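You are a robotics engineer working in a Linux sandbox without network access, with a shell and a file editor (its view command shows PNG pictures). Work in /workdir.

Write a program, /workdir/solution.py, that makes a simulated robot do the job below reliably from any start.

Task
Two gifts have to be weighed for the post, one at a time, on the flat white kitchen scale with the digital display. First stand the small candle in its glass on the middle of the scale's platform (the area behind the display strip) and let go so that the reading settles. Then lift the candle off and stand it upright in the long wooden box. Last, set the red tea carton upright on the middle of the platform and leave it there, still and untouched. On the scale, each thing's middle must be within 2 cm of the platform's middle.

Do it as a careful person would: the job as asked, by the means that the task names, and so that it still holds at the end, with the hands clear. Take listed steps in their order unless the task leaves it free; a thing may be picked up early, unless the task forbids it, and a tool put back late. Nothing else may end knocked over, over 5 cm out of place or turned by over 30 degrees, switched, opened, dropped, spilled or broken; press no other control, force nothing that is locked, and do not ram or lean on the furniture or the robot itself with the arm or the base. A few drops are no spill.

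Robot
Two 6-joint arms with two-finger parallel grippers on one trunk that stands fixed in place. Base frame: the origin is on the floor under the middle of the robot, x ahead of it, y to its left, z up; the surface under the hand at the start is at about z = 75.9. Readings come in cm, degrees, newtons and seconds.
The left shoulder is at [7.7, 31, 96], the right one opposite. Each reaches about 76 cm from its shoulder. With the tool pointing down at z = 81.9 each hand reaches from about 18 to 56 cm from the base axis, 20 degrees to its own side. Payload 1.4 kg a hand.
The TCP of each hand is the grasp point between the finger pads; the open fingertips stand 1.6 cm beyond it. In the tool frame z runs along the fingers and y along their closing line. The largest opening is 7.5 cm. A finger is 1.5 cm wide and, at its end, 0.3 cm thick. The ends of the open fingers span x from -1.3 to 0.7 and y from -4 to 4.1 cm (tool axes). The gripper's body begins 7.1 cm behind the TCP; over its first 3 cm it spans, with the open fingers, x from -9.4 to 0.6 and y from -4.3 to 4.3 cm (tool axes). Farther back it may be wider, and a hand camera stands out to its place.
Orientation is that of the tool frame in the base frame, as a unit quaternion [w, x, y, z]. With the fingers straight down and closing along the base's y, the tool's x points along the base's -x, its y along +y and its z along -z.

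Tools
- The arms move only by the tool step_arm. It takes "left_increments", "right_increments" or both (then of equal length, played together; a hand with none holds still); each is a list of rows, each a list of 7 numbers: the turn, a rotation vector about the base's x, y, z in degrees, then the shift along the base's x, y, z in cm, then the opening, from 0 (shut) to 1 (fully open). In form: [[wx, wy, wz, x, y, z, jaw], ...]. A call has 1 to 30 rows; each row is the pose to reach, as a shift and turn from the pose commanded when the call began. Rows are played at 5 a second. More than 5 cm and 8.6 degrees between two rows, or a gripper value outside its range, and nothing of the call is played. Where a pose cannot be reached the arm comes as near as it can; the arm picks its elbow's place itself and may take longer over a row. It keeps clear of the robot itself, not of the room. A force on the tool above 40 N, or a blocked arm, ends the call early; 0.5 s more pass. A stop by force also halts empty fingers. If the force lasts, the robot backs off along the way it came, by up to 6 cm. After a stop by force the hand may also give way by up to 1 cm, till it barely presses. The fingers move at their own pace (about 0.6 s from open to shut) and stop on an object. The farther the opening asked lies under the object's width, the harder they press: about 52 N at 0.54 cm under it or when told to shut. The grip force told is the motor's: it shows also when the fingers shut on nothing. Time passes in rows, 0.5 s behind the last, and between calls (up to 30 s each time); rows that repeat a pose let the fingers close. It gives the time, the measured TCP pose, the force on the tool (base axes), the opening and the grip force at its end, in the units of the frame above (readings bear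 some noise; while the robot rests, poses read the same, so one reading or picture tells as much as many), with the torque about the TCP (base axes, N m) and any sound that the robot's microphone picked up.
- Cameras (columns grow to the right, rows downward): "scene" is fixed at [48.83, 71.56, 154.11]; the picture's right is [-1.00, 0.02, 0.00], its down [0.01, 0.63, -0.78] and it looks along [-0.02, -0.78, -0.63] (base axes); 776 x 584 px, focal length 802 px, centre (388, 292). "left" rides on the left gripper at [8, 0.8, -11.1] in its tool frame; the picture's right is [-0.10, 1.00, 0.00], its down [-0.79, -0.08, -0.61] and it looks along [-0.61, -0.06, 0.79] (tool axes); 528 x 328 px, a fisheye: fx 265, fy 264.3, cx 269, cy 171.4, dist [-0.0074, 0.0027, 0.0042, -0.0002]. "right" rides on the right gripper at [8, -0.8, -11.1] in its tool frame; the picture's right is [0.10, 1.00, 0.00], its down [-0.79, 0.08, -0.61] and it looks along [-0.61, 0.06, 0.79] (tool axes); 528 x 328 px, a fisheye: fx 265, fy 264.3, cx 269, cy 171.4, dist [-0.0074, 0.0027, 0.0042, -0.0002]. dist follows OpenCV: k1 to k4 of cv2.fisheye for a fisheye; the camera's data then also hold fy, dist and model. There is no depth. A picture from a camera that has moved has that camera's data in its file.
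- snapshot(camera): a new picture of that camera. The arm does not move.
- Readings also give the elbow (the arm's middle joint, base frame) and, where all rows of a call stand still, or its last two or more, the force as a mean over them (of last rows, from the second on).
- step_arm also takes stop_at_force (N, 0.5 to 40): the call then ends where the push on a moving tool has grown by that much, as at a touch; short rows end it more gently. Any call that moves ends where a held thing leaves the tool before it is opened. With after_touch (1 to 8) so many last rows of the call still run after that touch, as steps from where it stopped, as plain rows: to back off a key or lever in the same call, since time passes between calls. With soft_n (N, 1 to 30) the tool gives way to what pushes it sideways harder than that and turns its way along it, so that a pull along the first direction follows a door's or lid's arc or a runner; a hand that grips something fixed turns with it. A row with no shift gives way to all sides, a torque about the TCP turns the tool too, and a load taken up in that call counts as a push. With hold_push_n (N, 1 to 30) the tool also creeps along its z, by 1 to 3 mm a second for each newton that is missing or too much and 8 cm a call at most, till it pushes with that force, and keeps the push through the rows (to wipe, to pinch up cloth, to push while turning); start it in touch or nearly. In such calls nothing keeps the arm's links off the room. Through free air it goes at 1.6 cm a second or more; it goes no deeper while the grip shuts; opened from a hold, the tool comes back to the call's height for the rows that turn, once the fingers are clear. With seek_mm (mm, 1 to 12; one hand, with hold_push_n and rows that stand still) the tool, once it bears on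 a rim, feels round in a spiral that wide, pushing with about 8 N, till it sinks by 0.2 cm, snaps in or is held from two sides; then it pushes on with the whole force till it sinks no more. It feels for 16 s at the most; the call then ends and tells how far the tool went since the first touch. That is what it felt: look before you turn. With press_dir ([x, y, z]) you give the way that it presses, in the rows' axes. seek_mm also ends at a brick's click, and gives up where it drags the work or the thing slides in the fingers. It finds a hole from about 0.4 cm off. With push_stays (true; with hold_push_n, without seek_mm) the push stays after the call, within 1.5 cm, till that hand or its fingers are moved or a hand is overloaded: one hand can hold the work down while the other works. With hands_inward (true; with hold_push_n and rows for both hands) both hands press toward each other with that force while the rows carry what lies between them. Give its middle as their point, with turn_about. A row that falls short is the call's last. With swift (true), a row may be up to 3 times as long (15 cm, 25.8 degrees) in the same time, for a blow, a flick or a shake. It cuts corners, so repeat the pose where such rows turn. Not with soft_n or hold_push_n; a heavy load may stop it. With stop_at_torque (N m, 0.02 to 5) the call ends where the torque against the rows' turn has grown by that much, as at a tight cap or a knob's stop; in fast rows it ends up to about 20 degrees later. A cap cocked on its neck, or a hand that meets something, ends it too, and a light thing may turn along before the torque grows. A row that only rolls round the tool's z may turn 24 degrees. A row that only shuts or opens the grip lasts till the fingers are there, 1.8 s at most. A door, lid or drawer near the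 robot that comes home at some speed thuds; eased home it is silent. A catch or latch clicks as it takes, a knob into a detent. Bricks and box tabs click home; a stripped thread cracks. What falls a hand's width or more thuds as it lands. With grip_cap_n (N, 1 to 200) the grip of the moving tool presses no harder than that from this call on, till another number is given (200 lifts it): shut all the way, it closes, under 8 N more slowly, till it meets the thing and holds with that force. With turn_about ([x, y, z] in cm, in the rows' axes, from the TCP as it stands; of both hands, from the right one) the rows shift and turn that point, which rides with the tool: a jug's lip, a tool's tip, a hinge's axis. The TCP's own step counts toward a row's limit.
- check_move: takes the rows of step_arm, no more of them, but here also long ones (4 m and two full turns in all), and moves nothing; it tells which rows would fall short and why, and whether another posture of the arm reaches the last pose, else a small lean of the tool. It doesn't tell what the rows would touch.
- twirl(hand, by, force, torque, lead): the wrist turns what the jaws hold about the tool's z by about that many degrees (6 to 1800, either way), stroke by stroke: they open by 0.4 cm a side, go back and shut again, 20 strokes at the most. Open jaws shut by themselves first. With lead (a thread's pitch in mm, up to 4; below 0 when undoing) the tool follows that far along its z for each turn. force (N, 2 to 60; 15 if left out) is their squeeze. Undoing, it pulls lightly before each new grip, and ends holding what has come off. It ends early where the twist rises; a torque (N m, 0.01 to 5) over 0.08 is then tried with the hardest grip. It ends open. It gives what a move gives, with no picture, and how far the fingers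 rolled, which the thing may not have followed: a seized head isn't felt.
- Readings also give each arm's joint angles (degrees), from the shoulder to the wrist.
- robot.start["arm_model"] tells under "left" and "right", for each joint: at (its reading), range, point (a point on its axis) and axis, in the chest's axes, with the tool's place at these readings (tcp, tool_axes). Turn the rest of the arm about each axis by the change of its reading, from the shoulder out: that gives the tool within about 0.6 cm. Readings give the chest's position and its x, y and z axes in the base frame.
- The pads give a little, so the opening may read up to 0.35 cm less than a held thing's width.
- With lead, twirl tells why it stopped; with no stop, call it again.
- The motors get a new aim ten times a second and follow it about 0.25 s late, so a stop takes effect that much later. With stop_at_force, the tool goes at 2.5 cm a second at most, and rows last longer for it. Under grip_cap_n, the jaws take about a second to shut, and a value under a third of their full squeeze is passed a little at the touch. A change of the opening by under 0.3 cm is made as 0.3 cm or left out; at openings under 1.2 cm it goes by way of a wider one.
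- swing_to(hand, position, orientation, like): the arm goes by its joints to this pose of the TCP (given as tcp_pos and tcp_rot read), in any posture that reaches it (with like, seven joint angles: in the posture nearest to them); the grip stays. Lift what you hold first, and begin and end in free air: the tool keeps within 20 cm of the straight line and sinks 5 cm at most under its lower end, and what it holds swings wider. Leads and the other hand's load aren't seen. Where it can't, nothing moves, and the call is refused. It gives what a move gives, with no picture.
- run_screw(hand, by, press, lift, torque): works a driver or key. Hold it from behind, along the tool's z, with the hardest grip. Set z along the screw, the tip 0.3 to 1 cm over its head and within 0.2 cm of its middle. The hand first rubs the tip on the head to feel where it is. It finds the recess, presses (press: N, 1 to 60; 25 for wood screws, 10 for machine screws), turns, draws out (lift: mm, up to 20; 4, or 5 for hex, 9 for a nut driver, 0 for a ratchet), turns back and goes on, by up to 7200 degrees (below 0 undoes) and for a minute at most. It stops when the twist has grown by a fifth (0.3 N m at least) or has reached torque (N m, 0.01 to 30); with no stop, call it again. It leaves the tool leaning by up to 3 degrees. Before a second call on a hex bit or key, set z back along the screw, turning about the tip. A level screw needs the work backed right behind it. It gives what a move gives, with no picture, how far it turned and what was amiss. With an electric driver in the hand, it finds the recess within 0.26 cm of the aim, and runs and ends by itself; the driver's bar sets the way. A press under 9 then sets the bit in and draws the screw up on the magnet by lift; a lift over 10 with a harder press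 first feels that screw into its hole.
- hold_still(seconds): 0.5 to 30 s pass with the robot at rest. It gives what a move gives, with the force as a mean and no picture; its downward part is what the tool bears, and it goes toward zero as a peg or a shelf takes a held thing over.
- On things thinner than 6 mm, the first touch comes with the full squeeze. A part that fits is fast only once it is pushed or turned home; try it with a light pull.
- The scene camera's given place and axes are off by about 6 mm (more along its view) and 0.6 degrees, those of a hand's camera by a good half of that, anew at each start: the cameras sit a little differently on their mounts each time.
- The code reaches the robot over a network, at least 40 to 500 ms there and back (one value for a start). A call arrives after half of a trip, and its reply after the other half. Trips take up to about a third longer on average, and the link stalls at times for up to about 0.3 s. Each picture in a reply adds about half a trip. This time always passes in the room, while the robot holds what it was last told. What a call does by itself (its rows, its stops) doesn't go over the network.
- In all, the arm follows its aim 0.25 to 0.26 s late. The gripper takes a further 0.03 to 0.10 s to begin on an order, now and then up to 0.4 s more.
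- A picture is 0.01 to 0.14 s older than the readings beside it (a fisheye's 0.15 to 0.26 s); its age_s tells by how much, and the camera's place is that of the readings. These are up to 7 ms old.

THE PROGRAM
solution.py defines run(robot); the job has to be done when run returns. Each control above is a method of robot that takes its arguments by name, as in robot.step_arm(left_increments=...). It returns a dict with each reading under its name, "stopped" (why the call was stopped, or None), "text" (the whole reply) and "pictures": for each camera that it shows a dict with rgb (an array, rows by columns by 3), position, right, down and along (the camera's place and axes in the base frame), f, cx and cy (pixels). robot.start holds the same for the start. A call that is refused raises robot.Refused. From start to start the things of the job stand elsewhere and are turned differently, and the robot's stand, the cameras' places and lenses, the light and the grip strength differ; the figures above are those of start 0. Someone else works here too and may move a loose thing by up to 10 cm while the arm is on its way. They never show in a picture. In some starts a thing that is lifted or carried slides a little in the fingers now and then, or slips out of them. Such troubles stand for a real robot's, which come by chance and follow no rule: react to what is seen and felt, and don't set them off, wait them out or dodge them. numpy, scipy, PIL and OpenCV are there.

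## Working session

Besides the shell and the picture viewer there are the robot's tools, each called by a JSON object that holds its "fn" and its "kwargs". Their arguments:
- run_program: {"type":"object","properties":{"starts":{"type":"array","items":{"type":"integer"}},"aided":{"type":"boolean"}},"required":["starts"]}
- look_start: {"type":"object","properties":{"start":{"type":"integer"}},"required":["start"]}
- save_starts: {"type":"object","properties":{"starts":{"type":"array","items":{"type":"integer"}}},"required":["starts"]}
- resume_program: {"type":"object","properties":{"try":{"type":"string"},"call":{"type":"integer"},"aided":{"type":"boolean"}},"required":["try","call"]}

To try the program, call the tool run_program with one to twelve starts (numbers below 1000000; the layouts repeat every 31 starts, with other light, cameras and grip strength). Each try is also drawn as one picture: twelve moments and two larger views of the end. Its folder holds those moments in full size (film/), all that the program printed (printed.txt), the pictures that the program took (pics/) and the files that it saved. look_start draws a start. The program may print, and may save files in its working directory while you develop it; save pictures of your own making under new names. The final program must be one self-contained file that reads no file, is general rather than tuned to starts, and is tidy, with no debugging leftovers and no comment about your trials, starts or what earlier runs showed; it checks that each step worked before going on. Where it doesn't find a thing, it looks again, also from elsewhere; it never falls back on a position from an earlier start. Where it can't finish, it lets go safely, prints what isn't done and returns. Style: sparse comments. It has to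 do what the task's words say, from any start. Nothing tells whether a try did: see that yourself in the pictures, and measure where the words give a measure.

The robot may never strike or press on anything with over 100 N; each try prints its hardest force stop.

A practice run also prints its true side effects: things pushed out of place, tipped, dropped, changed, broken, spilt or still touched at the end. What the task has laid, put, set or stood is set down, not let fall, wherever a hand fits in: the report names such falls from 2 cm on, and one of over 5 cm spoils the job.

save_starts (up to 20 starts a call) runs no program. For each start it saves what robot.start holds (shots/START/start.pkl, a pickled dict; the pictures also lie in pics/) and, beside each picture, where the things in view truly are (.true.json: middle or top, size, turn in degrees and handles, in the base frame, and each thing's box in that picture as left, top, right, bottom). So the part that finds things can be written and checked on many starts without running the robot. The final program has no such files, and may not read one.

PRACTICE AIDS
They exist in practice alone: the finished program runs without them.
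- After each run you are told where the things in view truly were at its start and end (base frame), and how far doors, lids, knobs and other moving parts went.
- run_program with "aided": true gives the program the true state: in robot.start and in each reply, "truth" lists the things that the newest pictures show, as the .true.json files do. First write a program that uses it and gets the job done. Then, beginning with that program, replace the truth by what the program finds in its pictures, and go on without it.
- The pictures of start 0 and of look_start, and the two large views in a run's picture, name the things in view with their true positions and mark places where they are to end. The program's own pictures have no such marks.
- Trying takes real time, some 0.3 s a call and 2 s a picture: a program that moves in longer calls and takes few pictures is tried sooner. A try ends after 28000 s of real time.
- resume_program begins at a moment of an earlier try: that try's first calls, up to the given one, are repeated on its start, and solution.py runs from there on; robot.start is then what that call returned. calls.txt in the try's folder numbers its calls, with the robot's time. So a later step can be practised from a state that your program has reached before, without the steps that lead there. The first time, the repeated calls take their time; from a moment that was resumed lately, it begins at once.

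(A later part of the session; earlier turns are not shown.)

```bash
cd /workdir; cat src/f_arm.py src/g_plan.py
```

```text
# ---------------------------------------------------------------- driving the soft joints

STIFFNESS = np.array([80.0, 80, 80, 10, 10, 10])  # N m per radian
FRICTION_LAG = np.array([0.2, 0.2, 0.6, 0.42, 0.3, 0.3])
SHOULDER_LAG_PER_CM = 0.0135
RESIDUAL_LIMIT = np.array([0.4, 0.8, 0.9, 1.2, 0.6, 0.6])
LEARNING_RATE = 0.4
MAX_ROWS = 30


class Arm:
    """One arm, driven in joint readings; its aim leads by what friction and load hold back."""

    def __init__(self, robot, side):
        self.robot, self.side = robot, side
        self.chain = Chain(robot.start, side)
        self.read(robot.start)
        self.lose_aim()
        self.jaw = 1.0
        self.load = 0.0
        self.residual = {-1: np.zeros(6), 1: np.zeros(6)}

    def read(self, reply):
        rot = Rotation.from_quat(np.roll(reply[self.side + "_tcp_rot"], -1)).as_matrix()
        self.q = self.chain.inverse(Pose(np.array(reply[self.side + "_tcp_pos"], float), rot))
        self.opening = reply[self.side + "_grip_width"]
        self.squeeze = reply[self.side + "_grasp_force"]

    def lose_aim(self):
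        """At the start and after a stop, the commanded pose is known only to lie near the measured one."""
        self.aim, self.way = self.q, np.zeros(6)
        self.aim_doubts = [0.75, 0.45, 0.3]

    def lead(self, q, way, load):
        """How far the aim has to lie beyond joints that move this way under this load."""
        tool, axes, points = self.chain.frames(q)
        torque = np.sum(axes * np.cross(tool.pos - points, UP * load), -1) / 100
        lag = FRICTION_LAG + SHOULDER_LAG_PER_CM * length((points[4] - points[1])[:2]) * (np.arange(6) == 1)
        return np.degrees(torque / STIFFNESS) + way * lag + sum((way == w) * self.residual[w] for w in (-1, 1))

    def play(self, aims, **options):
        """Send joint aims as rows, with rows put in between where two lie too far apart."""
        poses = [self.chain.forward(self.aim)]
        for aim in aims:
            last, pose = poses[-1], self.chain.forward(aim)
            count = int(max(length(pose.pos - last.pos) / 4.8, length(turn_between(last.rot, pose.rot)) / 8.3)) + 1
            poses += [last.toward(pose, (k + 1) / count) for k in range(count)]
        for first in range(0, len(poses) - 1, MAX_ROWS):
            origin, *part = poses[first:first + MAX_ROWS + 1]
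            rows = [[*turn_between(origin.rot, p.rot).tolist(), *(p.pos - origin.pos).tolist(), self.jaw] for p in part]
            try:
                reply = self.robot.step_arm(**{self.side + "_increments": rows}, **options)
            except self.robot.Refused as refusal:
                raise Setback(f"a move was refused: {refusal}") from refusal
            self.read(reply)
            self.aim = self.chain.inverse(part[-1])
            if reply["stopped"] or any("out of reach" in key for key in reply):
                self.lose_aim()
                note("STOPPED", reply["text"]) #DEV
                raise Setback(reply["stopped"] or "the arm fell short")

    def follow(self, path, load=None, in_touch=False):
        """Go through these joint readings, taking up or giving away load on the way."""
        loads = np.linspace(self.load, self.load if load is None else load, min(len(path), 3) + 1)[1:]
        way, driven = self.way.copy(), np.zeros(6, bool)
        idle_lead = self.aim - self.q - self.lead(self.q, way, self.load)
        turning_point, aims = self.q.copy(), []
        for i, q in enumerate(path):
            moves = np.abs(q - turning_point) > 0.03
            way[moves], turning_point[moves] = np.sign(q - turning_point)[moves], q[moves]
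            driven |= moves
            self.load = loads[min(i, len(loads) - 1)]
            aims.append(self.chain.within_limits(q + self.lead(q, way, self.load) + idle_lead * ~driven))
        self.way = way
        self.play(aims + aims[-1:])
        missed = self.aim - self.q - self.lead(self.q, way, self.load)
        note(f"  follow {self.side} n={len(path)} miss", self.chain.forward(self.q).pos - self.chain.forward(path[-1]).pos, way * driven, missed, self.opening) #DEV
        if not in_touch:
            self.learn(missed * driven)

    def learn(self, missed):
        """Put a miss down to the aim while that is in doubt, and else to friction."""
        doubt = self.aim_doubts.pop(0) if self.aim_doubts else 0
        self.aim = self.aim - doubt * missed
        for way, residual in self.residual.items():
            residual += LEARNING_RATE * (1 - doubt) * missed * (self.way == way)
            np.clip(residual, -RESIDUAL_LIMIT, RESIDUAL_LIMIT, out=residual)

    def correct(self, shift):
        """Shift the tool a little by the three stiff joints alone."""
        tool, axes, points = self.chain.frames(self.q)
        slopes = np.radians(np.cross(axes, tool.pos - points))[:3].T
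        change = np.linalg.solve(slopes.T @ slopes + 0.003 * np.eye(3), slopes.T @ shift)
        self.follow([self.q + np.r_[change, 0, 0, 0]])

    def grip(self, jaw, force=None):
        self.jaw = jaw
        self.play([self.aim] * 4, **({"grip_cap_n": force} if force else {}))


# ---------------------------------------------------------------- planning

STAND = Block(16, 43, 0, TABLE, 86.5)
ARM_FOOT = drum(4, -10, 4)
APPROACH = 11.0
LEAST_SLACK, LEAST_ROOM, LEAST_CLEARANCE = 0.5, 2.5, -0.4
TUCK_RADIUS, TUCK_HEIGHT = 27, 103
HEIGHT_COST, CLIMB_COST, LENGTH_COST = 0.15, 0.4, 0.7


@dataclass(frozen=True)
class Gift:
    weight: float
    squeeze: float
    widths: tuple
    holds: tuple  # where the TCP may be, best first: (height, distance short of the middle)


GIFTS = {"candle": Gift(2.2, 40, (5.5, 7.3), ((4.4, 0), (5.2, 0), (5.2, 0.6))),
         "carton": Gift(0.6, 8, (4.8, 7.0), ((4.8, 0),))}


@dataclass
class Stop:
    """A tool pose at a thing, and the way from there into the free."""
    pose: Pose
    away: np.ndarray
    cost: float

    def backed(self, distance):
        return self.pose.shifted(self.away * distance)


@dataclass
class Grasp:
    side: str
    yaw: float
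    pitch: float
    hold: tuple
    slope: float = 90

    def stop(self, name, thing):
        """The grasp on a thing as it stands now; the carton is taken across its width."""
        yaw = self.yaw + (wrap(bearing(thing.rot[:, 0]) - self.yaw, 180) if KINDS[name].period else 0)
        height, short = self.hold
        tcp = thing.pos + height * UP + short * way_out(yaw, 0)
        return Stop(tool_pose(tcp, yaw, self.pitch), way_out(yaw, self.slope), 0)


def way_out(yaw, slope):
    return about_z(yaw) @ [-np.cos(np.radians(slope)), 0, np.sin(np.radians(slope))]


def heading(tool):
    return bearing(tool.rot[:, 1]) - 90


def span(start, end):
    """Length of the way between two poses, two degrees counting as a cm."""
    return max(length(end.pos - start.pos), length(turn_between(start.rot, end.rot)) / 2)


def crowding(clearance):
    return np.maximum(2.5 - clearance, 0) ** 2


class Planner:
    """Grasps, places and routes for one arm among the things as they are known now."""

    def __init__(self, world, side):
        self.world, self.side = world, side
        self.chain = world.arms[side].chain
        self.solids = {name: [(world.pose(name), block) for block in KINDS[name].blocks]
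                       for name in world.things if name not in world.holder}
        self.solids["robot"] = [(upright(0, 0, 0), STAND), (upright(*self.chain.base), ARM_FOOT)]
        self.hand = hand_balls(FULL_OPENING)

    def clearance(self, poses, balls, without=()):
        """Least gap to the surroundings at each pose."""
        points = np.array([pose.place(balls[:, :3]) for pose in poses])
        gap = points[..., 2] - TABLE
        middle = points.mean((0, 1))
        size = length(points - middle).max() + 8
        for pose, block in [s for name in self.solids if name not in without for s in self.solids[name]]:
            if block.distance(pose.local(middle)) < size:
                gap = np.minimum(gap, block.distance(pose.local(points)))
        return (gap - balls[:, 3]).min(1)

    def strain(self, pose):
        """Cost of a pose for the joints; infinite where they cannot take it."""
        q = self.world.readings_for(self.side, pose)
        room, slack = self.chain.room(q), min(self.chain.slack(q), self.chain.slack(self.chain.inverse(pose)))
        if slack < LEAST_SLACK or room < LEAST_ROOM:
            return np.inf
        return 0.5 * max(2.5 - slack, 0) ** 2 + 0.03 * max(10 - room, 0) ** 2 + ((q[4] - 90) / 60) ** 2 + (q[5] / 120) ** 2

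    def rate(self, name, thing, pose, yaw, slopes):
        """The best way in and out for the hand at a thing that stands at this pose."""
        best = Stop(pose, UP, np.inf), 90
        strain = self.strain(pose)
        if strain < np.inf:
            body = self.hand[self.hand[:, 2] < -5]
            for slope in slopes:
                away = way_out(yaw, slope)
                poses = [pose.shifted(away * d) for d in (0, 2, 4.5, 7.5, APPROACH)]
                gaps = self.clearance(poses, self.hand, without=[name])
                own = min(KINDS[name].blocks[0].distance(thing.local(p.place(body[:, :3]))).min() for p in poses[:3])
                cost = strain + self.strain(poses[-1]) / 3 + crowding(gaps).mean() + crowding(gaps.min()) \
                    + crowding(own + 1) + ((slope - slopes[0]) / 60) ** 2
                if min(gaps.min(), own) > LEAST_CLEARANCE and cost < best[0].cost:
                    best = Stop(pose, away, cost), slope
        return best

    def yaws_toward(self, point, step):
        return bearing(point[:2] - self.chain.base[:2]) + np.arange(-90, 91, step)

    def grasps(self, name, pitch, hold):
        """The cheapest grasp with this pitch and hold, and its cost."""
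        thing = self.world.pose(name)
        yaws = bearing(thing.rot[:, 0]) + np.array([0, 180]) if KINDS[name].period else self.yaws_toward(thing.pos, 7.5)
        best = np.inf, None
        for yaw in yaws:
            grasp = Grasp(self.side, yaw, pitch, hold)
            stop, grasp.slope = self.rate(name, thing, grasp.stop(name, thing).pose, yaw, slopes_for(pitch))
            if stop.cost < best[0]:
                best = stop.cost, grasp
        return best

    def placing(self, name, spots, held):
        """The cheapest way to stand a thing, held at this pose in the tool frame, on one of the spots."""
        best = Stop(None, UP, np.inf)
        load = load_balls(name, held)
        pitch = bearing(-held.rot[[2, 0], 2])
        for spot, spot_cost in spots:
            for yaw in self.yaws_toward(spot, 15):
                pose = tool_pose(spot, yaw, pitch)
                pose = pose.shifted(spot - pose.place(held.pos))
                stop, _ = self.rate(name, pose @ held, pose, yaw, slopes_for(pitch))
                if stop.cost + spot_cost < best.cost:
                    above = [pose.shifted(UP * h) for h in (3, 6.5, self.height_to_clear(spot))]
                    gaps = np.minimum(self.clearance(above, self.hand, [name]), self.clearance(above, load, [name]))
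                    stop.cost += spot_cost + crowding(gaps.min()) + self.strain(above[-1]) / 3
                    if gaps.min() > 0 and stop.cost < best.cost:
                        best = stop
        return best

    def can_stand(self, name, spot):
        """Whether the held thing hangs low over this spot and would stand clear of all else there."""
        thing = self.world.pose(name)
        stood = upright(*spot, bearing(thing.rot[:, 0])).shifted(0.5 * UP)
        return thing.pos[2] - spot[2] < 2.5 and self.clearance([stood], load_balls(name, upright(0, 0, 0)))[0] > 0.2

    def height_to_clear(self, spot):
        """How high above a spot the way down begins."""
        in_box = "box" in self.solids and BOX_HULL.beside(self.world.pose("box").local(spot)) < 0
        return BOX_HEIGHT + 1.5 if in_box else 3.0

    # ------------------------------------------------------------ routes, as lists of joint readings

    def tucked(self, azimuth, pitch=20):
        pose = tool_pose([*(self.chain.base + about_z(azimuth)[:, 0] * TUCK_RADIUS)[:2], TUCK_HEIGHT], azimuth, pitch)
        return self.chain.inverse(pose)

    def straight(self, start, end):
        """Readings along a straight line between two poses."""
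        count = int(span(start, end)) + 1
        return [self.world.readings_for(self.side, start.toward(end, (k + 1) / count)) for k in range(count)]

    def route_cost(self, path, balls):
        if not self.chain.can_follow(path):
            return np.inf
        poses = [self.world.tool(self.side, q) for q in path]
        gaps = np.concatenate([self.clearance(poses[i:i + 8], balls) for i in range(0, len(poses), 8)])
        if gaps.min() < min(gaps[0], gaps[-1], 0.8) - 0.5:
            return np.inf
        return crowding(gaps).sum() + 0.03 * len(path)

    def cheapest(self, paths, balls, surcharges=0):
        """The route that keeps clearest."""
        costs = np.array([self.route_cost(path, balls) for path in paths]) + surcharges
        note("  routes", costs) #DEV
        if min(costs) == np.inf:
            raise NoWay("there is no free way for the arm")
        return paths[int(np.argmin(costs))]

    def travel(self, goal):
        """A route for the empty hand to these joint readings."""
        start, here = self.world.arms[self.side].q, self.world.tool(self.side)
        tucks = [self.tucked(self.chain.sign * q[0]) for q in (start, goal)]
        outward = unit((here.pos - self.chain.base) * (1, 1, 0))
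        rises = [[]] + [self.straight(here, here.shifted(by)) for by in (6 * UP, 14 * UP, 9 * outward + 5 * UP)]
        paths = [rise + joint_line([rise[-1] if rise else start, *via, goal])
                 for rise in rises for via in ([], tucks[:1], tucks[1:], tucks)]
        return self.cheapest(paths, self.hand + [0, 0, 0, 1])

    def withdrawal(self):
        """A straight way into the free for the open hand, along the gap between its fingers."""
        here = self.world.tool(self.side)
        slopes = slopes_for(bearing(-here.rot[2, [2, 0]]))
        ends = [here.shifted(way_out(heading(here), slope) * distance)
                for slope in slopes for distance in (APPROACH, APPROACH / 2)]
        surcharges = 15 * crowding(self.clearance(ends, self.hand) - 2) + 5 * (np.arange(len(ends)) > 0)
        return self.cheapest([self.straight(here, end) for end in ends], self.hand, surcharges)

    def skim(self, corners, balls):
        """Poses along a track, as low as keeps them clear, and what that way costs."""
        track = [a.toward(b, k / count) for a, b in zip(corners, corners[1:])
                 for count in [int(span(a, b) / 1.5) + 1] for k in range(count)]
        track = corners[:1] * 3 + track + corners[-1:] * 4
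        first, last = corners[0].pos[2], corners[-1].pos[2]
        levels = min(first, last) + np.arange(19.0)
        climb = np.abs(levels[:, None] - levels)
        total, choices = 100 * np.abs(levels - first), []
        for pose in track:
            gaps = self.clearance([pose.at_height(level) for level in levels], balls)
            costs = total[:, None] + np.where(climb > 4, np.inf, CLIMB_COST * climb) \
                + (crowding(gaps) + HEIGHT_COST * (levels - levels[0])) * np.maximum(climb / 1.5, 1)
            choices.append(costs.argmin(0))
            total = costs.min(0)
        picked = [np.argmin(total + 100 * np.abs(levels - last))]
        for choice in choices[:0:-1]:
            picked.insert(0, choice[picked[0]])
        poses = [pose.at_height(levels[k]) for pose, k in zip(track, picked)]
        return poses[1:-1], HEIGHT_COST * sum(picked) + LENGTH_COST * len(track)

    def carry(self, name, goal):
        """A low route for a held thing to this tool pose, keeping it upright."""
        here = self.world.tool(self.side)
        balls = np.vstack([self.hand, load_balls(name, here.inverse() @ self.world.pose(name))])
        paths, surcharges = [], []
        for back, aside in itertools.product((0, 5, 10), (0, -8, 8)):
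            backed = here.shifted(back * way_out(heading(here), 0))
            middle = backed.toward(goal, 0.5).shifted(aside * unit(np.cross(UP, goal.pos - backed.pos)))
            poses, surcharge = self.skim([here, backed, middle, goal], balls)
            paths.append([q for a, b in zip([here, *poses], [*poses, goal]) for q in self.straight(a, b)])
            surcharges.append(surcharge)
        return self.cheapest(paths, balls, surcharges)


def slopes_for(pitch):
    return [90 - pitch] + [slope for slope in (10, 40, 65, 90) if abs(slope - 90 + pitch) > 12]


def load_balls(name, held):
    """Points all over a held thing, in the tool frame."""
    block = KINDS[name].blocks[0]
    points = np.array([(x * block.half_x, y * block.half_y, z) for x, y in square_grid(1, 0.5)
                       for z in (0, block.high / 2, block.high)])
    points[:, :2] -= unit(points[:, :2]) * np.maximum(block.beside(points), 0)[:, None]
    return np.c_[held.place(points), np.zeros(len(points))]


def joint_line(corners):
    return [a + (b - a) * (k + 1) / count for a, b in zip(corners, corners[1:])
            for count in [int(np.abs(b - a).max() / 1.5) + 1] for k in range(count)]


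def paced(chain, start, path, speed):
    """One reading per row along a path, at up to speed cm a row, starting and ending gently."""
    path = np.array([start, *path])
    poses = [chain.forward(q) for q in path]
    gone = np.cumsum([0] + [span(a, b) + 1e-6 for a, b in zip(poses, poses[1:])])
    count = int(gone[-1] / speed) + 3
    steps = np.minimum(np.minimum(np.arange(count) + 1, count - np.arange(count) - 0.3), 3)
    marks = np.cumsum(steps) / steps.sum() * gone[-1]
    return list(np.array([np.interp(marks, gone, column) for column in path.T]).T)


def plan_move(world, name, spots):
    """The arm and grasp that suit both where a thing stands and where it goes."""
    options = []
    for side, pitch, (rank, hold) in itertools.product(SIDES, range(0, 76, 5), enumerate(GIFTS[name].holds)):
        cost, grasp = Planner(world, side).grasps(name, pitch, hold)
        if grasp:
            options.append((cost + ((pitch - 25) / 40) ** 2 + 0.25 * rank ** 2, grasp))
    best = np.inf, None
    for cost, grasp in sorted(options, key=lambda option: option[0]):
        if cost < best[0]:
            held = grasp.stop(name, world.pose(name)).pose.inverse() @ world.pose(name)
            total = cost + Planner(world, grasp.side).placing(name, spots, held).cost
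            if total < best[0]:
                best = total, grasp
    note("plan", name, best) #DEV
    return best[1]
```

```bash
cd /workdir; cat src/h_job.py; cat dev/tail.py
```

```text
# ---------------------------------------------------------------- the job

STEPS = (("candle", "scale"), ("candle", "box"), ("carton", "scale"))
NEEDED = ("scale", "box", "carton", "candle") #DEV
PARK_AZIMUTH = 55
SETBACKS_ALLOWED, DEAD_ENDS_ALLOWED = 10, 3
BRISK, CALM, GENTLE, SLOW = 3.5, 2.0, 1.2, 0.8
ON_MIDDLE = 1.2
SETTLING_S = 4


class Job:
    def __init__(self, robot):
        self.robot = robot
        self.arms = {side: Arm(robot, side) for side in SIDES}
        self.world = World(self.arms)
        self.left_to_do = list(STEPS)
        self.side = "left"
        self.taken_from = self.taken_width = None

    # ------------------------------------------------------------ moving the arm at work

    @property
    def arm(self):
        return self.arms[self.side]

    def tool(self):
        return self.world.tool(self.side)

    def planner(self):
        return Planner(self.world, self.side)

    def go(self, path, speed, **options):
        if not self.arm.chain.can_follow(path[-1:]):
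            raise Setback("the place is out of reach")
        self.arm.follow(paced(self.arm.chain, self.arm.q, path, speed), **options)

    def travel(self, goal):
        if np.abs(goal - self.arm.q).max() > 2:
            self.go(self.planner().travel(goal), BRISK)

    def face(self, point, pitch, aside=0):
        azimuth = bearing(point[:2] - self.arm.chain.base[:2]) + aside * SIDES[self.side]
        self.travel(self.planner().tucked(azimuth, pitch))

    def park(self, sides=SIDES):
        for self.side in sides:
            self.travel(self.planner().tucked(PARK_AZIMUTH * SIDES[self.side]))

    def reach(self, pose, within=None, **options):
        """Go straight to a pose; within gives the errors allowed along the tool's axes."""
        self.go(self.planner().straight(self.tool(), pose), SLOW, **options)
        for _ in range(3 if within else 0):
            off = pose.pos - self.tool().pos
            if np.all(np.abs(off @ pose.rot) < within):
                break
            self.arm.correct(off)

    # ------------------------------------------------------------ looking

    def picture(self, camera):
        return self.world.view(camera, self.robot.snapshot(camera=camera)["pictures"][camera])

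    def look(self, watched=(), scene=False):
        views = [self.picture(camera) for camera in [self.side] + ["scene"] * scene]
        seen = self.world.update(views, watched)
        report(self, views) #DEV
        return seen

    def survey(self, needed):
        """Find all things and calibrate both arms, looking from further places while something is missing."""
        self.park()
        views = [self.picture("scene")]
        for aside in (0, 30, -30):
            for self.side in SIDES:
                for pitch in (10, 38):
                    self.face(TABLE_AREA[0], pitch, aside)
                    views.append(self.picture(self.side))
                self.park([self.side])
            self.world.survey(views)
            report(self, views) #DEV
            if len(self.world.things) == len(KINDS):
                return
        for name in needed:
            if name not in self.world.things:
                raise NoWay(f"the {name} cannot be found")

    def locate(self, name, goal):
        """See where a thing stands now that the hand is off it, from farther back if need be."""
        for pitch in (None, 10, 38):
            if pitch:
                self.face(self.world.pose(name).pos, pitch)
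            self.world.belief.loosen(name, NUDGE_SPREAD)
            if name in self.look((name, goal), scene=True):
                return
        self.survey((name, goal))

    def spots(self, goal):
        """Where a thing may be stood, each place with its cost."""
        pose = self.world.pose(goal)
        if goal == "scale":
            return [(pose.place(PLATFORM_MIDDLE), 0)]
        return [(pose.place([x, 0, BOX_FLOOR]), (x / 7) ** 2) for x in (0, -3, 3, -6, 6)]

    def is_at(self, name, goal):
        place = self.world.pose(goal).local(self.world.pose(name).pos)[:2]
        if goal == "scale":
            return length(place - PLATFORM_MIDDLE[:2]) < ON_MIDDLE
        return bool(np.all(np.abs(place) < np.subtract(BOX_INSIDE, CANDLE_RADIUS - 1)))

    # ------------------------------------------------------------ picking up

    def close_in(self, name, grasp):
        """Bring the open fingers round a thing, measuring it afresh at each step."""
        world = self.world
        planned = {other: world.pose(other) for other in world.things}
        self.travel(world.readings_for(self.side, grasp.stop(name, planned[name]).backed(APPROACH)))
        was_in = False
        for step in range(12):
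            world.belief.loosen(name, NUDGE_SPREAD)
            if name not in self.look([name], scene=step == 0):
                raise Setback(f"the {name} is not where it was")
            if any(length(world.pose(other).pos - pose.pos) > 2 for other, pose in planned.items()):
                raise Setback("something has been moved")
            stop = grasp.stop(name, world.pose(name))
            off = self.tool().local(stop.pose.pos)
            note("off", off) #DEV
            short = (self.tool().pos - world.pose(name).pos) @ way_out(heading(stop.pose), 0)
            if np.all(np.abs(off) < (0.6, 0.4, 0.6)) and short < 0.9:
                return stop
            askew, blocked = abs(off[1]) > 0.1 + 0.03 * step, was_in and length(off) > 1
            was_in = length(off) < 4 and not (askew or blocked)
            if was_in:
                self.reach(stop.pose, in_touch=True)
            elif length(off) < 7.5:
                self.reach(stop.backed(3), within=(0.5, 0.1, 0.5))
            else:
                self.reach(stop.backed(6), within=(0.6, 0.3, 0.6))
        raise Setback(f"the fingers do not get round the {name}")

    def holds(self, name):
        narrowest, widest = GIFTS[name].widths
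        return self.arm.squeeze > 2 and narrowest < self.arm.opening < widest

    def check_hold(self, name):
        if not self.holds(name) or abs(self.arm.opening - self.taken_width) > 0.35:
            raise Setback(f"the {name} does not sit in the fingers")

    def pick(self, name, grasp):
        self.park([side for side in SIDES if side != grasp.side])
        self.side = grasp.side
        stop = self.close_in(name, grasp)
        self.arm.grip(0, GIFTS[name].squeeze)
        self.taken_from, self.taken_width = self.world.pose(name).pos, self.arm.opening
        self.check_hold(name)
        self.world.attach(name, self.side)
        self.reach(self.tool().shifted(1.5 * UP + stop.away), load=GIFTS[name].weight)
        self.check_hold(name)
        self.look(scene=True)

    # ------------------------------------------------------------ setting down

    def hover(self, name, spots):
        """Carry the held thing over the best of the spots; gives that spot and the tool's turn there."""
        planner, held = self.planner(), self.world.grip(name)
        stop = planner.placing(name, spots, held)
        if stop.cost == np.inf:
            raise NoWay(f"there is no room to set the {name} down")
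        spot = stop.pose.place(held.pos)
        self.go(planner.carry(name, stop.pose.shifted(UP * planner.height_to_clear(spot))), CALM)
        self.check_hold(name)
        return Pose(spot, stop.pose.rot)

    def bring(self, name, goal):
        """Carry the held thing over its place and measure both again from there."""
        world = self.world
        before = world.pose(goal)
        target = self.hover(name, self.spots(goal))
        world.belief.loosen(name, HELD_SPREAD)
        seen = self.look([goal], scene=True)
        if name not in seen:
            raise Setback(f"the {name} has shifted in the fingers")
        if goal not in seen:
            raise NoWay(f"the {goal} is not where it was")
        if length(world.pose(goal).pos - before.pos) > 1.5:
            raise Setback(f"the {goal} has been moved")
        return Pose(world.pose(goal).place(before.local(target.pos)), target.rot)

    def below(self, name):
        """The spot right under the held thing, and the tool's present turn."""
        foot = self.world.pose(name).pos
        return Pose(np.r_[foot[:2], self.world.ground(name, foot[:2])], self.tool().rot)

    def set_down(self, name, target):
        """Lower the held thing till its support has the weight, then let go."""
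        pose = target.shifted(-target.rot @ self.world.grip(name).pos)
        if self.tool().pos[2] > pose.pos[2] + 0.8:
            self.reach(pose.shifted(0.8 * UP), within=(0.4, 0.3, 0.4))
            self.check_hold(name)
        for depth in (0.5, 1.1, 1.7, 2.3):
            self.reach(pose.shifted(-depth * UP), load=0, in_touch=True)
            note("down", depth, self.tool().pos - pose.pos) #DEV
            if self.tool().pos[2] - pose.pos[2] > 0.3 - depth:
                break
        self.let_go(name)

    def let_go(self, name):
        if name in self.world.holder:
            self.world.stand(name, self.world.pose(name))
        self.arm.load = 0
        if self.arm.jaw < 1:
            self.arm.grip(1)
        planner = self.planner()
        if planner.clearance([self.tool()], planner.hand, without=["robot"])[0] < 3:
            self.go(planner.withdrawal(), GENTLE)

    # ------------------------------------------------------------ the steps

    def recover(self, name, goal, setback):
        """Get back to a known state: the thing either stands free or hangs measured in the fingers."""
        if name in self.world.holder and self.holds(name):
            self.taken_width = self.arm.opening
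            self.world.belief.loosen(name, SLID_SPREAD)
            self.look(scene=True)
            if self.planner().can_stand(name, self.below(name).pos):
                self.set_down(name, self.below(name))
            elif isinstance(setback, NoWay):
                self.set_down(name, self.hover(name, [(self.taken_from, 0)]))
            else:
                return
        else:
            self.let_go(name)
        if isinstance(setback, NoWay):
            self.survey((name, goal))
        elif name in self.world.things:
            self.locate(name, goal)

    def attempt(self, name, goal):
        if name not in self.world.things or goal not in self.world.things:
            self.survey((name, goal))
        if name not in self.world.holder:
            grasp = plan_move(self.world, name, self.spots(goal))
            if grasp is None and self.is_at(name, goal):
                return
            if grasp is None:
                raise NoWay(f"no arm can take the {name} to the {goal}")
            self.pick(name, grasp)
        self.set_down(name, self.bring(name, goal))
        self.locate(name, goal)
        if not self.is_at(name, goal):
            raise Setback(f"the {name} does not stand where it should")

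    def transfer(self, name, goal):
        """Move a thing onto the scale or into the box, starting over after each setback."""
        setbacks = []
        while len(setbacks) < SETBACKS_ALLOWED and sum(isinstance(s, NoWay) for s in setbacks) < DEAD_ENDS_ALLOWED:
            try:
                if setbacks:
                    self.recover(name, goal, setbacks[-1])
                return self.attempt(name, goal)
            except Setback as setback:
                print(f"Setback: {setback}")
                note(f"AGAIN {setback}") #DEV
                setbacks.append(setback)
        raise setbacks[-1]

    def do(self):
        for name, goal in STEPS:
            self.transfer(name, goal)
            if goal == "scale":
                self.robot.hold_still(seconds=SETTLING_S)
            self.left_to_do.pop(0)

    def finish(self):
        """Stand down whatever is still held, and take the hands away."""
        name = self.left_to_do[0][0] if self.left_to_do else None
        if name in self.world.holder and self.holds(name):
            self.taken_width = self.arm.opening
            with suppress(Setback):
                self.set_down(name, self.hover(name, [(self.taken_from, 0)]))
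        if name in self.world.holder and self.holds(name):
            with suppress(Setback):
                self.set_down(name, self.below(name))
        with suppress(Setback):
            self.let_go(name)
            self.park()


def run(robot):
    job = Job(robot)
    try:
        job.do()
    except Setback as setback:
        print(f"Giving up: {setback}")
    finally:
        job.finish()
    for name, goal in job.left_to_do:
        print(f"Not done: the {name} {'on the scale' if goal == 'scale' else 'in the box'}")

# ================= development only
import pickle, time, traceback, os
np.set_printoptions(precision=2, suppress=True, linewidth=200)
cv2.setNumThreads(1)
_f = open('dev.txt', 'w'); LOG = []; TRUTH = {}; PICS = [0]; NOW = [0]
NAMES = {'jar candle': 'candle', 'tea box': 'carton', 'peg box': 'box'}
def note(*a): print('[%d t%.0f]' % (len(LOG) - 1, NOW[0]), *a, file=_f, flush=True)
class Spy:
    def __init__(s, robot): s.r = robot; s.start = robot.start; s.Refused = robot.Refused; LOG.append(('start', robot.start))
    def __getattr__(s, k):
        def call(**kw):
            r = getattr(s.r, k)(**kw); r['kw'] = kw; LOG.append((k, r)); NOW[0] = r.get('time_s', NOW[0])
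            if k == 'snapshot':
                for t in r.get('truth', []):
                    if t['name'] in NAMES and 'centre' in t: TRUTH[NAMES[t['name']]] = (np.array(t['centre']), t['yaw'], t['tilt'], len(LOG) - 1)
                    if t['name'] == 'kitchen scale pan': TRUTH['scale'] = (np.array(t['top']) - about_z(t['yaw']) @ [0, 1.8, .9], t['yaw'], 0, len(LOG) - 1)
            for key in r:
                if 'sound' in key or 'heard' in key: note('SOUND', r[key])
            return r
        return call
def report(job, views):
    w = job.world
    for v in views:
        note(' view', PICS[0], v.name, ' '.join(f'{n[:6]}:{m:.2f}/{s:.1f}' for n, (m, s) in v.matches.items()))
        S = 1.5 if v.name != 'scene' else 1; im = cv2.resize(v.rgb[..., ::-1].copy(), None, fx=S, fy=S, interpolation=cv2.INTER_CUBIC)
        for n in w.things:
            p = w.pose(n); rows = KINDS[n].outline(p.local(v.pose.pos)); P = p.place(rows[:, :3])
            for u in (v.project(P[w.unhidden(v, n, P)]) + .5) * S - .5: cv2.circle(im, tuple(np.clip(np.round(u * 8), -999, 99999).astype(int).tolist()), 8, (255, 0, 0), -1, cv2.LINE_AA, 3)
        cv2.imwrite('v%02d.jpg' % PICS[0], im); PICS[0] += 1
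    for n in NEEDED:
        if n in w.things:
            p = w.pose(n); c = p.place([0, 0, {'candle': 3.3, 'carton': 3.9, 'box': 4.5, 'scale': .9}[n]])
            if n in TRUTH and TRUTH[n][3] >= len(LOG) - 3:
                t = TRUTH[n]; note('   ', n, 'true', t[0], 'tilt', t[2], 'err', c - t[0], 'yaw %.1f' % (wrap(bearing(p.rot[:, 0]) - t[1], KINDS[n].period) if KINDS[n].period else 0), w.error(n) if n in w.holder else '')
            elif not TRUTH: note('   ', n, c, 'yaw %.1f' % bearing(p.rot[:, 0]), w.error(n) if n in w.holder else '')
_run = run
def run(robot):
    t = time.process_time()
    try: _run(Spy(robot))
    except Exception: note(traceback.format_exc()); print(traceback.format_exc()[-400:])
    finally: pickle.dump(LOG, open('log.pkl', 'wb')); print('calls', len(LOG), 'cpu %.0f' % (time.process_time() - t))
```

{"fn": "run_program", "kwargs": {"starts": [28,59,7,22,3,11,15,1,5,26,17,19], "aided": true}}

```text
start 28: the program ran to its end; ended at 252 s after 104 calls; force stops 0; side effects: none; picture: runs/011_start28/film.png
truly, at the start (base frame, cm): jar candle middle [69.7, 11.0, 80.1], turned -135.0 degrees; kitchen scale pan top [50.7, -3.1, 77.8], turned -45.0 degrees; peg box top [20.4, 10.4, 76.7], turned 156.0 degrees; tea box middle [62.8, -19.2, 79.9], turned -135.0 degrees; peg box middle [20.4, 10.4, 80.5], turned 156.0 degrees; kitchen scale tare button middle [47.2, -14.3, 77.9], slid to -0.0 (shut 0.0, open 0.2); kitchen scale middle [49.4, -4.4, 76.9], turned -45.0 degrees
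truly, at the end (base frame, cm): jar candle middle [22.1, 7.3, 80.0], turned -174.0 degrees; kitchen scale pan top [50.7, -3.1, 77.8], turned -45.0 degrees; peg box top [20.0, 9.0, 76.7], turned 152.0 degrees; tea box middle [51.1, -2.8, 81.7], turned -149.0 degrees
truly, parts that move: kitchen scale tare button slides from 0 (shut) to 2 (open) mm: -0 at the start, -0 to -0 on the way, -0 at the end; table lamp switch turns from 0 (shut) to 50 (open) degrees: 50 at the start, 50 to 50 on the way, 50 at the end
Setback: stopped in row 8 (left hand): the held thing left the tool; the commanded pose is now the measured one
calls 105 cpu 117

start 59: the program ran to its end; ended at 274 s after 110 calls; force stops 0; side effects: none; picture: runs/011_start59/film.png
truly, at the start (base frame, cm): jar candle middle [69.7, 11.0, 80.1], turned -135.0 degrees; kitchen scale pan top [50.7, -3.1, 77.8], turned -45.0 degrees; tea box middle [62.8, -19.2, 79.9], turned -135.0 degrees; peg box middle [20.4, 10.4, 80.5], turned 156.0 degrees; kitchen scale tare button middle [47.2, -14.3, 77.9], slid to -0.0 (shut 0.0, open 0.2); kitchen scale middle [49.4, -4.4, 76.9], turned -45.0 degrees
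truly, at the end (base frame, cm): jar candle middle [22.6, 7.8, 80.0], turned 102.0 degrees; kitchen scale pan top [50.7, -3.1, 77.8], turned -45.0 degrees; peg box top [20.0, 8.9, 76.7], turned 151.0 degrees; tea box middle [50.7, -2.9, 81.7], turned -150.0 degrees
truly, parts that move: kitchen scale tare button slides from 0 (shut) to 2 (open) mm: -0 at the start, -0 to -0 on the way, -0 at the end; table lamp switch turns from 0 (shut) to 50 (open) degrees: 50 at the start, 50 to 50 on the way, 50 at the end
Setback: the candle is not where it was
Setback: stopped in row 6 (left hand): the held thing left the tool; the commanded pose is now the measured one
calls 111 cpu 117

start 7: the program ran to its end; ended at 261 s after 100 calls; force stops 0; side effects: none; picture: runs/011_start7/film.png
truly, at the start (base frame, cm): jar candle middle [69.8, 11.1, 80.1], turned -135.0 degrees; kitchen scale pan top [52.0, -3.8, 77.8], turned -45.0 degrees; peg box top [32.4, 9.8, 76.7], turned 109.0 degrees; tea box middle [62.9, -19.1, 79.9], turned -135.0 degrees; kitchen scale tare button middle [48.6, -15.1, 77.9], slid to -0.0 (shut 0.0, open 0.2); kitchen scale middle [50.8, -5.1, 76.9], turned -45.0 degrees; peg box middle [32.4, 9.8, 80.5], turned 109.0 degrees; table pepper shaker middle [74.8, -0.1, 81.0], turned -135.0 degrees
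truly, at the end (base frame, cm): jar candle middle [32.5, 9.6, 80.0], turned 170.0 degrees; kitchen scale pan top [52.0, -3.8, 77.8], turned -45.0 degrees; tea box middle [52.2, -3.9, 81.7], turned -150.0 degrees
truly, parts that move: kitchen scale tare button slides from 0 (shut) to 2 (open) mm: -0 at the start, -0 to -0 on the way, -0 at the end; table lamp switch turns from 0 (shut) to 50 (open) degrees: 50 at the start, 50 to 50 on the way, 50 at the end
Setback: something has been moved
calls 101 cpu 102

start 22: the program ran to its end; ended at 266 s after 109 calls; force stops 0; side effects: none; picture: runs/011_start22/film.png
truly, at the start (base frame, cm): jar candle middle [73.3, 7.6, 80.1], turned -135.0 degrees; kitchen scale pan top [54.4, -6.6, 77.8], turned -45.0 degrees; peg box top [32.0, 3.2, 76.7], turned 124.0 degrees; tea box middle [66.5, -22.6, 79.9], turned -135.0 degrees; peg box middle [32.0, 3.2, 80.5], turned 124.0 degrees; kitchen scale tare button middle [51.0, -17.8, 77.9], slid to -0.0 (shut 0.0, open 0.2); kitchen scale middle [53.2, -7.8, 76.9], turned -45.0 degrees
truly, at the end (base frame, cm): jar candle middle [31.6, 2.3, 80.0], turned -166.0 degrees; kitchen scale pan top [54.4, -6.6, 77.8], turned -45.0 degrees; peg box top [32.0, 3.2, 76.7], turned 124.0 degrees; tea box middle [54.4, -6.7, 81.7], turned -153.0 degrees
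truly, parts that move: kitchen scale tare button slides from 0 (shut) to 2 (open) mm: -0 at the start, -0 to -0 on the way, -0 at the end; table lamp switch turns from 0 (shut) to 50 (open) degrees: 50 at the start, 50 to 50 on the way, 50 at the end
Setback: something has been moved
Setback: the candle is not where it was
Setback: stopped in row 12 (left hand): the arm was blocked; the commanded pose is now the measured one
calls 110 cpu 101

start 3: the program ran to its end; ended at 218 s after 83 calls; force stops 0; side effects: none; picture: runs/011_start3/film.png
truly, at the start (base frame, cm): jar candle middle [69.8, 11.1, 80.1], turned -135.0 degrees; kitchen scale pan top [50.8, -3.0, 77.8], turned -45.0 degrees; peg box top [25.0, 8.8, 76.7], turned -88.0 degrees; tea box middle [62.9, -19.1, 79.9], turned -135.0 degrees; kitchen scale tare button middle [47.3, -14.2, 77.9], slid to -0.0 (shut 0.0, open 0.2); kitchen scale middle [49.5, -4.2, 76.9], turned -45.0 degrees; peg box middle [25.0, 8.8, 80.5], turned -88.0 degrees
truly, at the end (base frame, cm): jar candle middle [25.2, 8.5, 80.0], turned 121.0 degrees; kitchen scale pan top [50.8, -3.0, 77.8], turned -45.0 degrees; peg box top [25.0, 8.8, 76.7], turned -88.0 degrees; tea box middle [51.0, -3.0, 81.7], turned -149.0 degrees
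truly, parts that move: kitchen scale tare button slides from 0 (shut) to 2 (open) mm: -0 at the start, -0 to -0 on the way, -0 at the end; table lamp switch turns from 0 (shut) to 50 (open) degrees: 50 at the start, 50 to 50 on the way, 50 at the end
calls 84 cpu 103

start 11: the program ran to its end; ended at 228 s after 86 calls; force stops 0; side effects: none; picture: runs/011_start11/film.png
truly, at the start (base frame, cm): jar candle middle [73.3, 7.6, 80.1], turned -135.0 degrees; kitchen scale pan top [54.3, -6.5, 77.8], turned -45.0 degrees; peg box top [30.4, 1.8, 76.7], turned 47.0 degrees; tea box middle [66.5, -22.6, 79.9], turned -135.0 degrees; peg box middle [30.4, 1.8, 80.5], turned 47.0 degrees; kitchen scale tare button middle [50.8, -17.7, 77.9], slid to -0.0 (shut 0.0, open 0.2); kitchen scale middle [53.0, -7.8, 76.9], turned -45.0 degrees; wad of napkins middle [72.7, 19.2, 83.6], turned -95.0 degrees
truly, at the end (base frame, cm): jar candle middle [30.2, 1.7, 80.0], turned 108.0 degrees; kitchen scale pan top [54.3, -6.5, 77.8], turned -45.0 degrees; peg box top [30.4, 1.8, 76.7], turned 47.0 degrees; tea box middle [54.4, -6.4, 81.7], turned -153.0 degrees
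truly, parts that move: kitchen scale tare button slides from 0 (shut) to 2 (open) mm: -0 at the start, -0 to -0 on the way, -0 at the end; table lamp switch turns from 0 (shut) to 50 (open) degrees: 50 at the start, 50 to 50 on the way, 50 at the end
calls 87 cpu 95

start 15: the program ran to its end; ended at 232 s after 91 calls; force stops 0; side effects: none; picture: runs/011_start15/film.png
truly, at the start (base frame, cm): jar candle middle [73.3, 7.6, 80.1], turned -135.0 degrees; kitchen scale pan top [54.3, -6.5, 77.8], turned -45.0 degrees; peg box top [32.1, 7.4, 76.7], turned 180.0 degrees; tea box middle [66.5, -22.6, 79.9], turned -135.0 degrees; peg box middle [32.1, 7.4, 80.5], turned 180.0 degrees; kitchen scale tare button middle [50.8, -17.7, 77.9], slid to -0.0 (shut 0.0, open 0.2); kitchen scale middle [53.0, -7.8, 76.9], turned -45.0 degrees; wad of napkins middle [72.7, 19.2, 83.6], turned -95.0 degrees; wad of napkins middle [74.4, 18.6, 84.0], turned -95.0 degrees; napkin holder middle [73.5, 19.1, 81.8], turned -95.0 degrees
truly, at the end (base frame, cm): jar candle middle [32.0, 7.1, 80.0], turned -87.0 degrees; kitchen scale pan top [54.3, -6.5, 77.8], turned -45.0 degrees; tea box middle [54.9, -6.0, 81.7], turned -155.0 degrees
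truly, parts that move: kitchen scale tare button slides from 0 (shut) to 2 (open) mm: -0 at the start, -0 to -0 on the way, -0 at the end; table lamp switch turns from 0 (shut) to 50 (open) degrees: 50 at the start, 50 to 50 on the way, 50 at the end
calls 92 cpu 90

start 1: the program ran to its end; ended at 226 s after 84 calls; force stops 0; side effects: none; picture: runs/011_start1/film.png
truly, at the start (base frame, cm): jar candle middle [71.2, -16.8, 80.1], turned 135.0 degrees; kitchen scale pan top [57.1, 2.3, 77.8], turned -135.0 degrees; peg box top [67.6, 29.0, 76.7], turned -37.0 degrees; tea box middle [41.0, -9.9, 79.9], turned 135.0 degrees; kitchen scale tare button middle [45.9, 5.7, 77.9], slid to -0.0 (shut 0.0, open 0.2); kitchen scale middle [55.9, 3.5, 76.9], turned -135.0 degrees; peg box middle [67.6, 29.0, 80.5], turned -37.0 degrees; table pepper shaker middle [60.0, -21.8, 81.0], turned 135.0 degrees; table salt shaker middle [63.3, -26.5, 81.0], turned 135.0 degrees
truly, at the end (base frame, cm): jar candle middle [65.5, 31.4, 80.0], turned -137.0 degrees; peg box top [67.6, 29.0, 76.7], turned -37.0 degrees; tea box middle [57.2, 2.0, 81.7], turned 151.0 degrees
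truly, parts that move: kitchen scale tare button slides from 0 (shut) to 2 (open) mm: -0 at the start, -0 to -0 on the way, -0 at the end; table lamp switch turns from 0 (shut) to 50 (open) degrees: 50 at the start, 50 to 50 on the way, 50 at the end
calls 85 cpu 89

start 5: the program ran to its end; ended at 206 s after 85 calls; force stops 0; side effects: none; picture: runs/011_start5/film.png
truly, at the start (base frame, cm): jar candle middle [71.2, -16.8, 80.1], turned 135.0 degrees; kitchen scale pan top [57.1, 2.3, 77.8], turned -135.0 degrees; tea box middle [41.0, -9.9, 79.9], turned 135.0 degrees; kitchen scale tare button middle [45.9, 5.7, 77.9], slid to -0.0 (shut 0.0, open 0.2); kitchen scale middle [55.9, 3.5, 76.9], turned -135.0 degrees; peg box middle [74.0, 30.3, 80.5], turned -139.0 degrees; table pepper shaker middle [60.0, -21.8, 81.0], turned 135.0 degrees; table salt shaker middle [63.3, -26.5, 81.0], turned 135.0 degrees
truly, at the end (base frame, cm): jar candle middle [70.2, 26.3, 80.0], turned 163.0 degrees; tea box middle [57.6, 1.9, 81.7], turned 152.0 degrees
truly, parts that move: kitchen scale tare button slides from 0 (shut) to 2 (open) mm: -0 at the start, -0 to -0 on the way, -0 at the end; table lamp switch turns from 0 (shut) to 50 (open) degrees: 50 at the start, 50 to 50 on the way, 50 at the end
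calls 86 cpu 90

start 26: the program ran to its end; ended at 237 s after 89 calls; force stops 0; side effects: none; picture: runs/011_start26/film.png
truly, at the start (base frame, cm): jar candle middle [73.3, 14.6, 80.1], turned -135.0 degrees; kitchen scale pan top [54.3, 0.6, 77.8], turned -45.0 degrees; peg box top [29.8, 12.5, 76.7], turned -127.0 degrees; tea box middle [66.5, -15.6, 79.9], turned -135.0 degrees; peg box middle [29.8, 12.5, 80.5], turned -127.0 degrees; kitchen scale tare button middle [50.8, -10.7, 77.9], slid to -0.0 (shut 0.0, open 0.2); kitchen scale middle [53.0, -0.7, 76.9], turned -45.0 degrees; wad of napkins middle [72.7, 26.2, 83.6], turned -95.0 degrees; wad of napkins middle [74.4, 25.7, 84.0], turned -95.0 degrees; napkin holder middle [73.5, 26.2, 81.8], turned -95.0 degrees
truly, at the end (base frame, cm): jar candle middle [31.5, 15.2, 80.0], turned -169.0 degrees; kitchen scale pan top [54.3, 0.6, 77.8], turned -45.0 degrees; tea box middle [54.6, 0.7, 81.7], turned -148.0 degrees
truly, parts that move: kitchen scale tare button slides from 0 (shut) to 2 (open) mm: -0 at the start, -0 to -0 on the way, -0 at the end; table lamp switch turns from 0 (shut) to 50 (open) degrees: 50 at the start, 50 to 50 on the way, 50 at the end
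calls 90 cpu 94

start 17: the program ran to its end; ended at 347 s after 136 calls; force stops 1, the hardest at 40 N; side effects: none; picture: runs/011_start17/film.png
truly, at the start (base frame, cm): jar candle middle [71.2, -16.8, 80.1], turned 135.0 degrees; kitchen scale pan top [57.1, 2.3, 77.8], turned -135.0 degrees; peg box top [70.6, 30.8, 76.7], turned 45.0 degrees; tea box middle [41.0, -9.9, 79.9], turned 135.0 degrees; kitchen scale tare button middle [45.9, 5.7, 77.9], slid to -0.0 (shut 0.0, open 0.2); kitchen scale middle [55.9, 3.5, 76.9], turned -135.0 degrees; table pepper shaker middle [60.0, -21.8, 81.0], turned 135.0 degrees; table salt shaker middle [63.3, -26.5, 81.0], turned 135.0 degrees
truly, at the end (base frame, cm): jar candle middle [67.6, 29.0, 80.0], turned 120.0 degrees; kitchen scale pan top [57.1, 2.3, 77.8], turned -135.0 degrees; peg box top [70.6, 30.8, 76.7], turned 45.0 degrees; tea box middle [41.0, -9.9, 79.9], turned 135.0 degrees
truly, parts that move: kitchen scale tare button slides from 0 (shut) to 2 (open) mm: -0 at the start, -0 to -0 on the way, -0 at the end; table lamp switch turns from 0 (shut) to 50 (open) degrees: 50 at the start, 50 to 50 on the way, 50 at the end
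Setback: stopped in row 1 (left hand): the force on the tool passed its limit at 40 N (the readings are from after the stop); the commanded pose is now the measured one
Setback: the candle is not where it was
Setback: the candle is not where it was
Setback: the candle is not where it was
Setback: the candle is not where it was
Setback: the candle is not where it was
Setback: the candle is not where it was
Setback: the candle is not where it was
Setback: the candle is not where it was
Setback: the candle is not where it was
Giving up: the candle is not where it was
Not done: the candle in the box
Not done: the carton on the scale
calls 137 cpu 153

start 19: the program ran to its end; ended at 235 s after 85 calls; force stops 0; side effects: none; picture: runs/011_start19/film.png
truly, at the start (base frame, cm): jar candle middle [73.3, 7.6, 80.1], turned -135.0 degrees; kitchen scale pan top [54.3, -6.5, 77.8], turned -45.0 degrees; peg box top [29.8, 1.9, 76.7], turned -128.0 degrees; tea box middle [66.5, -22.6, 79.9], turned -135.0 degrees; peg box middle [29.8, 1.9, 80.5], turned -128.0 degrees; kitchen scale tare button middle [50.8, -17.7, 77.9], slid to -0.0 (shut 0.0, open 0.2); kitchen scale middle [53.0, -7.8, 76.9], turned -45.0 degrees; wad of napkins middle [72.7, 19.2, 83.6], turned -95.0 degrees
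truly, at the end (base frame, cm): jar candle middle [31.6, 4.3, 80.0], turned 143.0 degrees; kitchen scale pan top [54.3, -6.5, 77.8], turned -45.0 degrees; tea box middle [54.3, -6.4, 81.7], turned -153.0 degrees
truly, parts that move: kitchen scale tare button slides from 0 (shut) to 2 (open) mm: -0 at the start, -0 to -0 on the way, -0 at the end; table lamp switch turns from 0 (shut) to 50 (open) degrees: 50 at the start, 50 to 50 on the way, 50 at the end
calls 86 cpu 98
```

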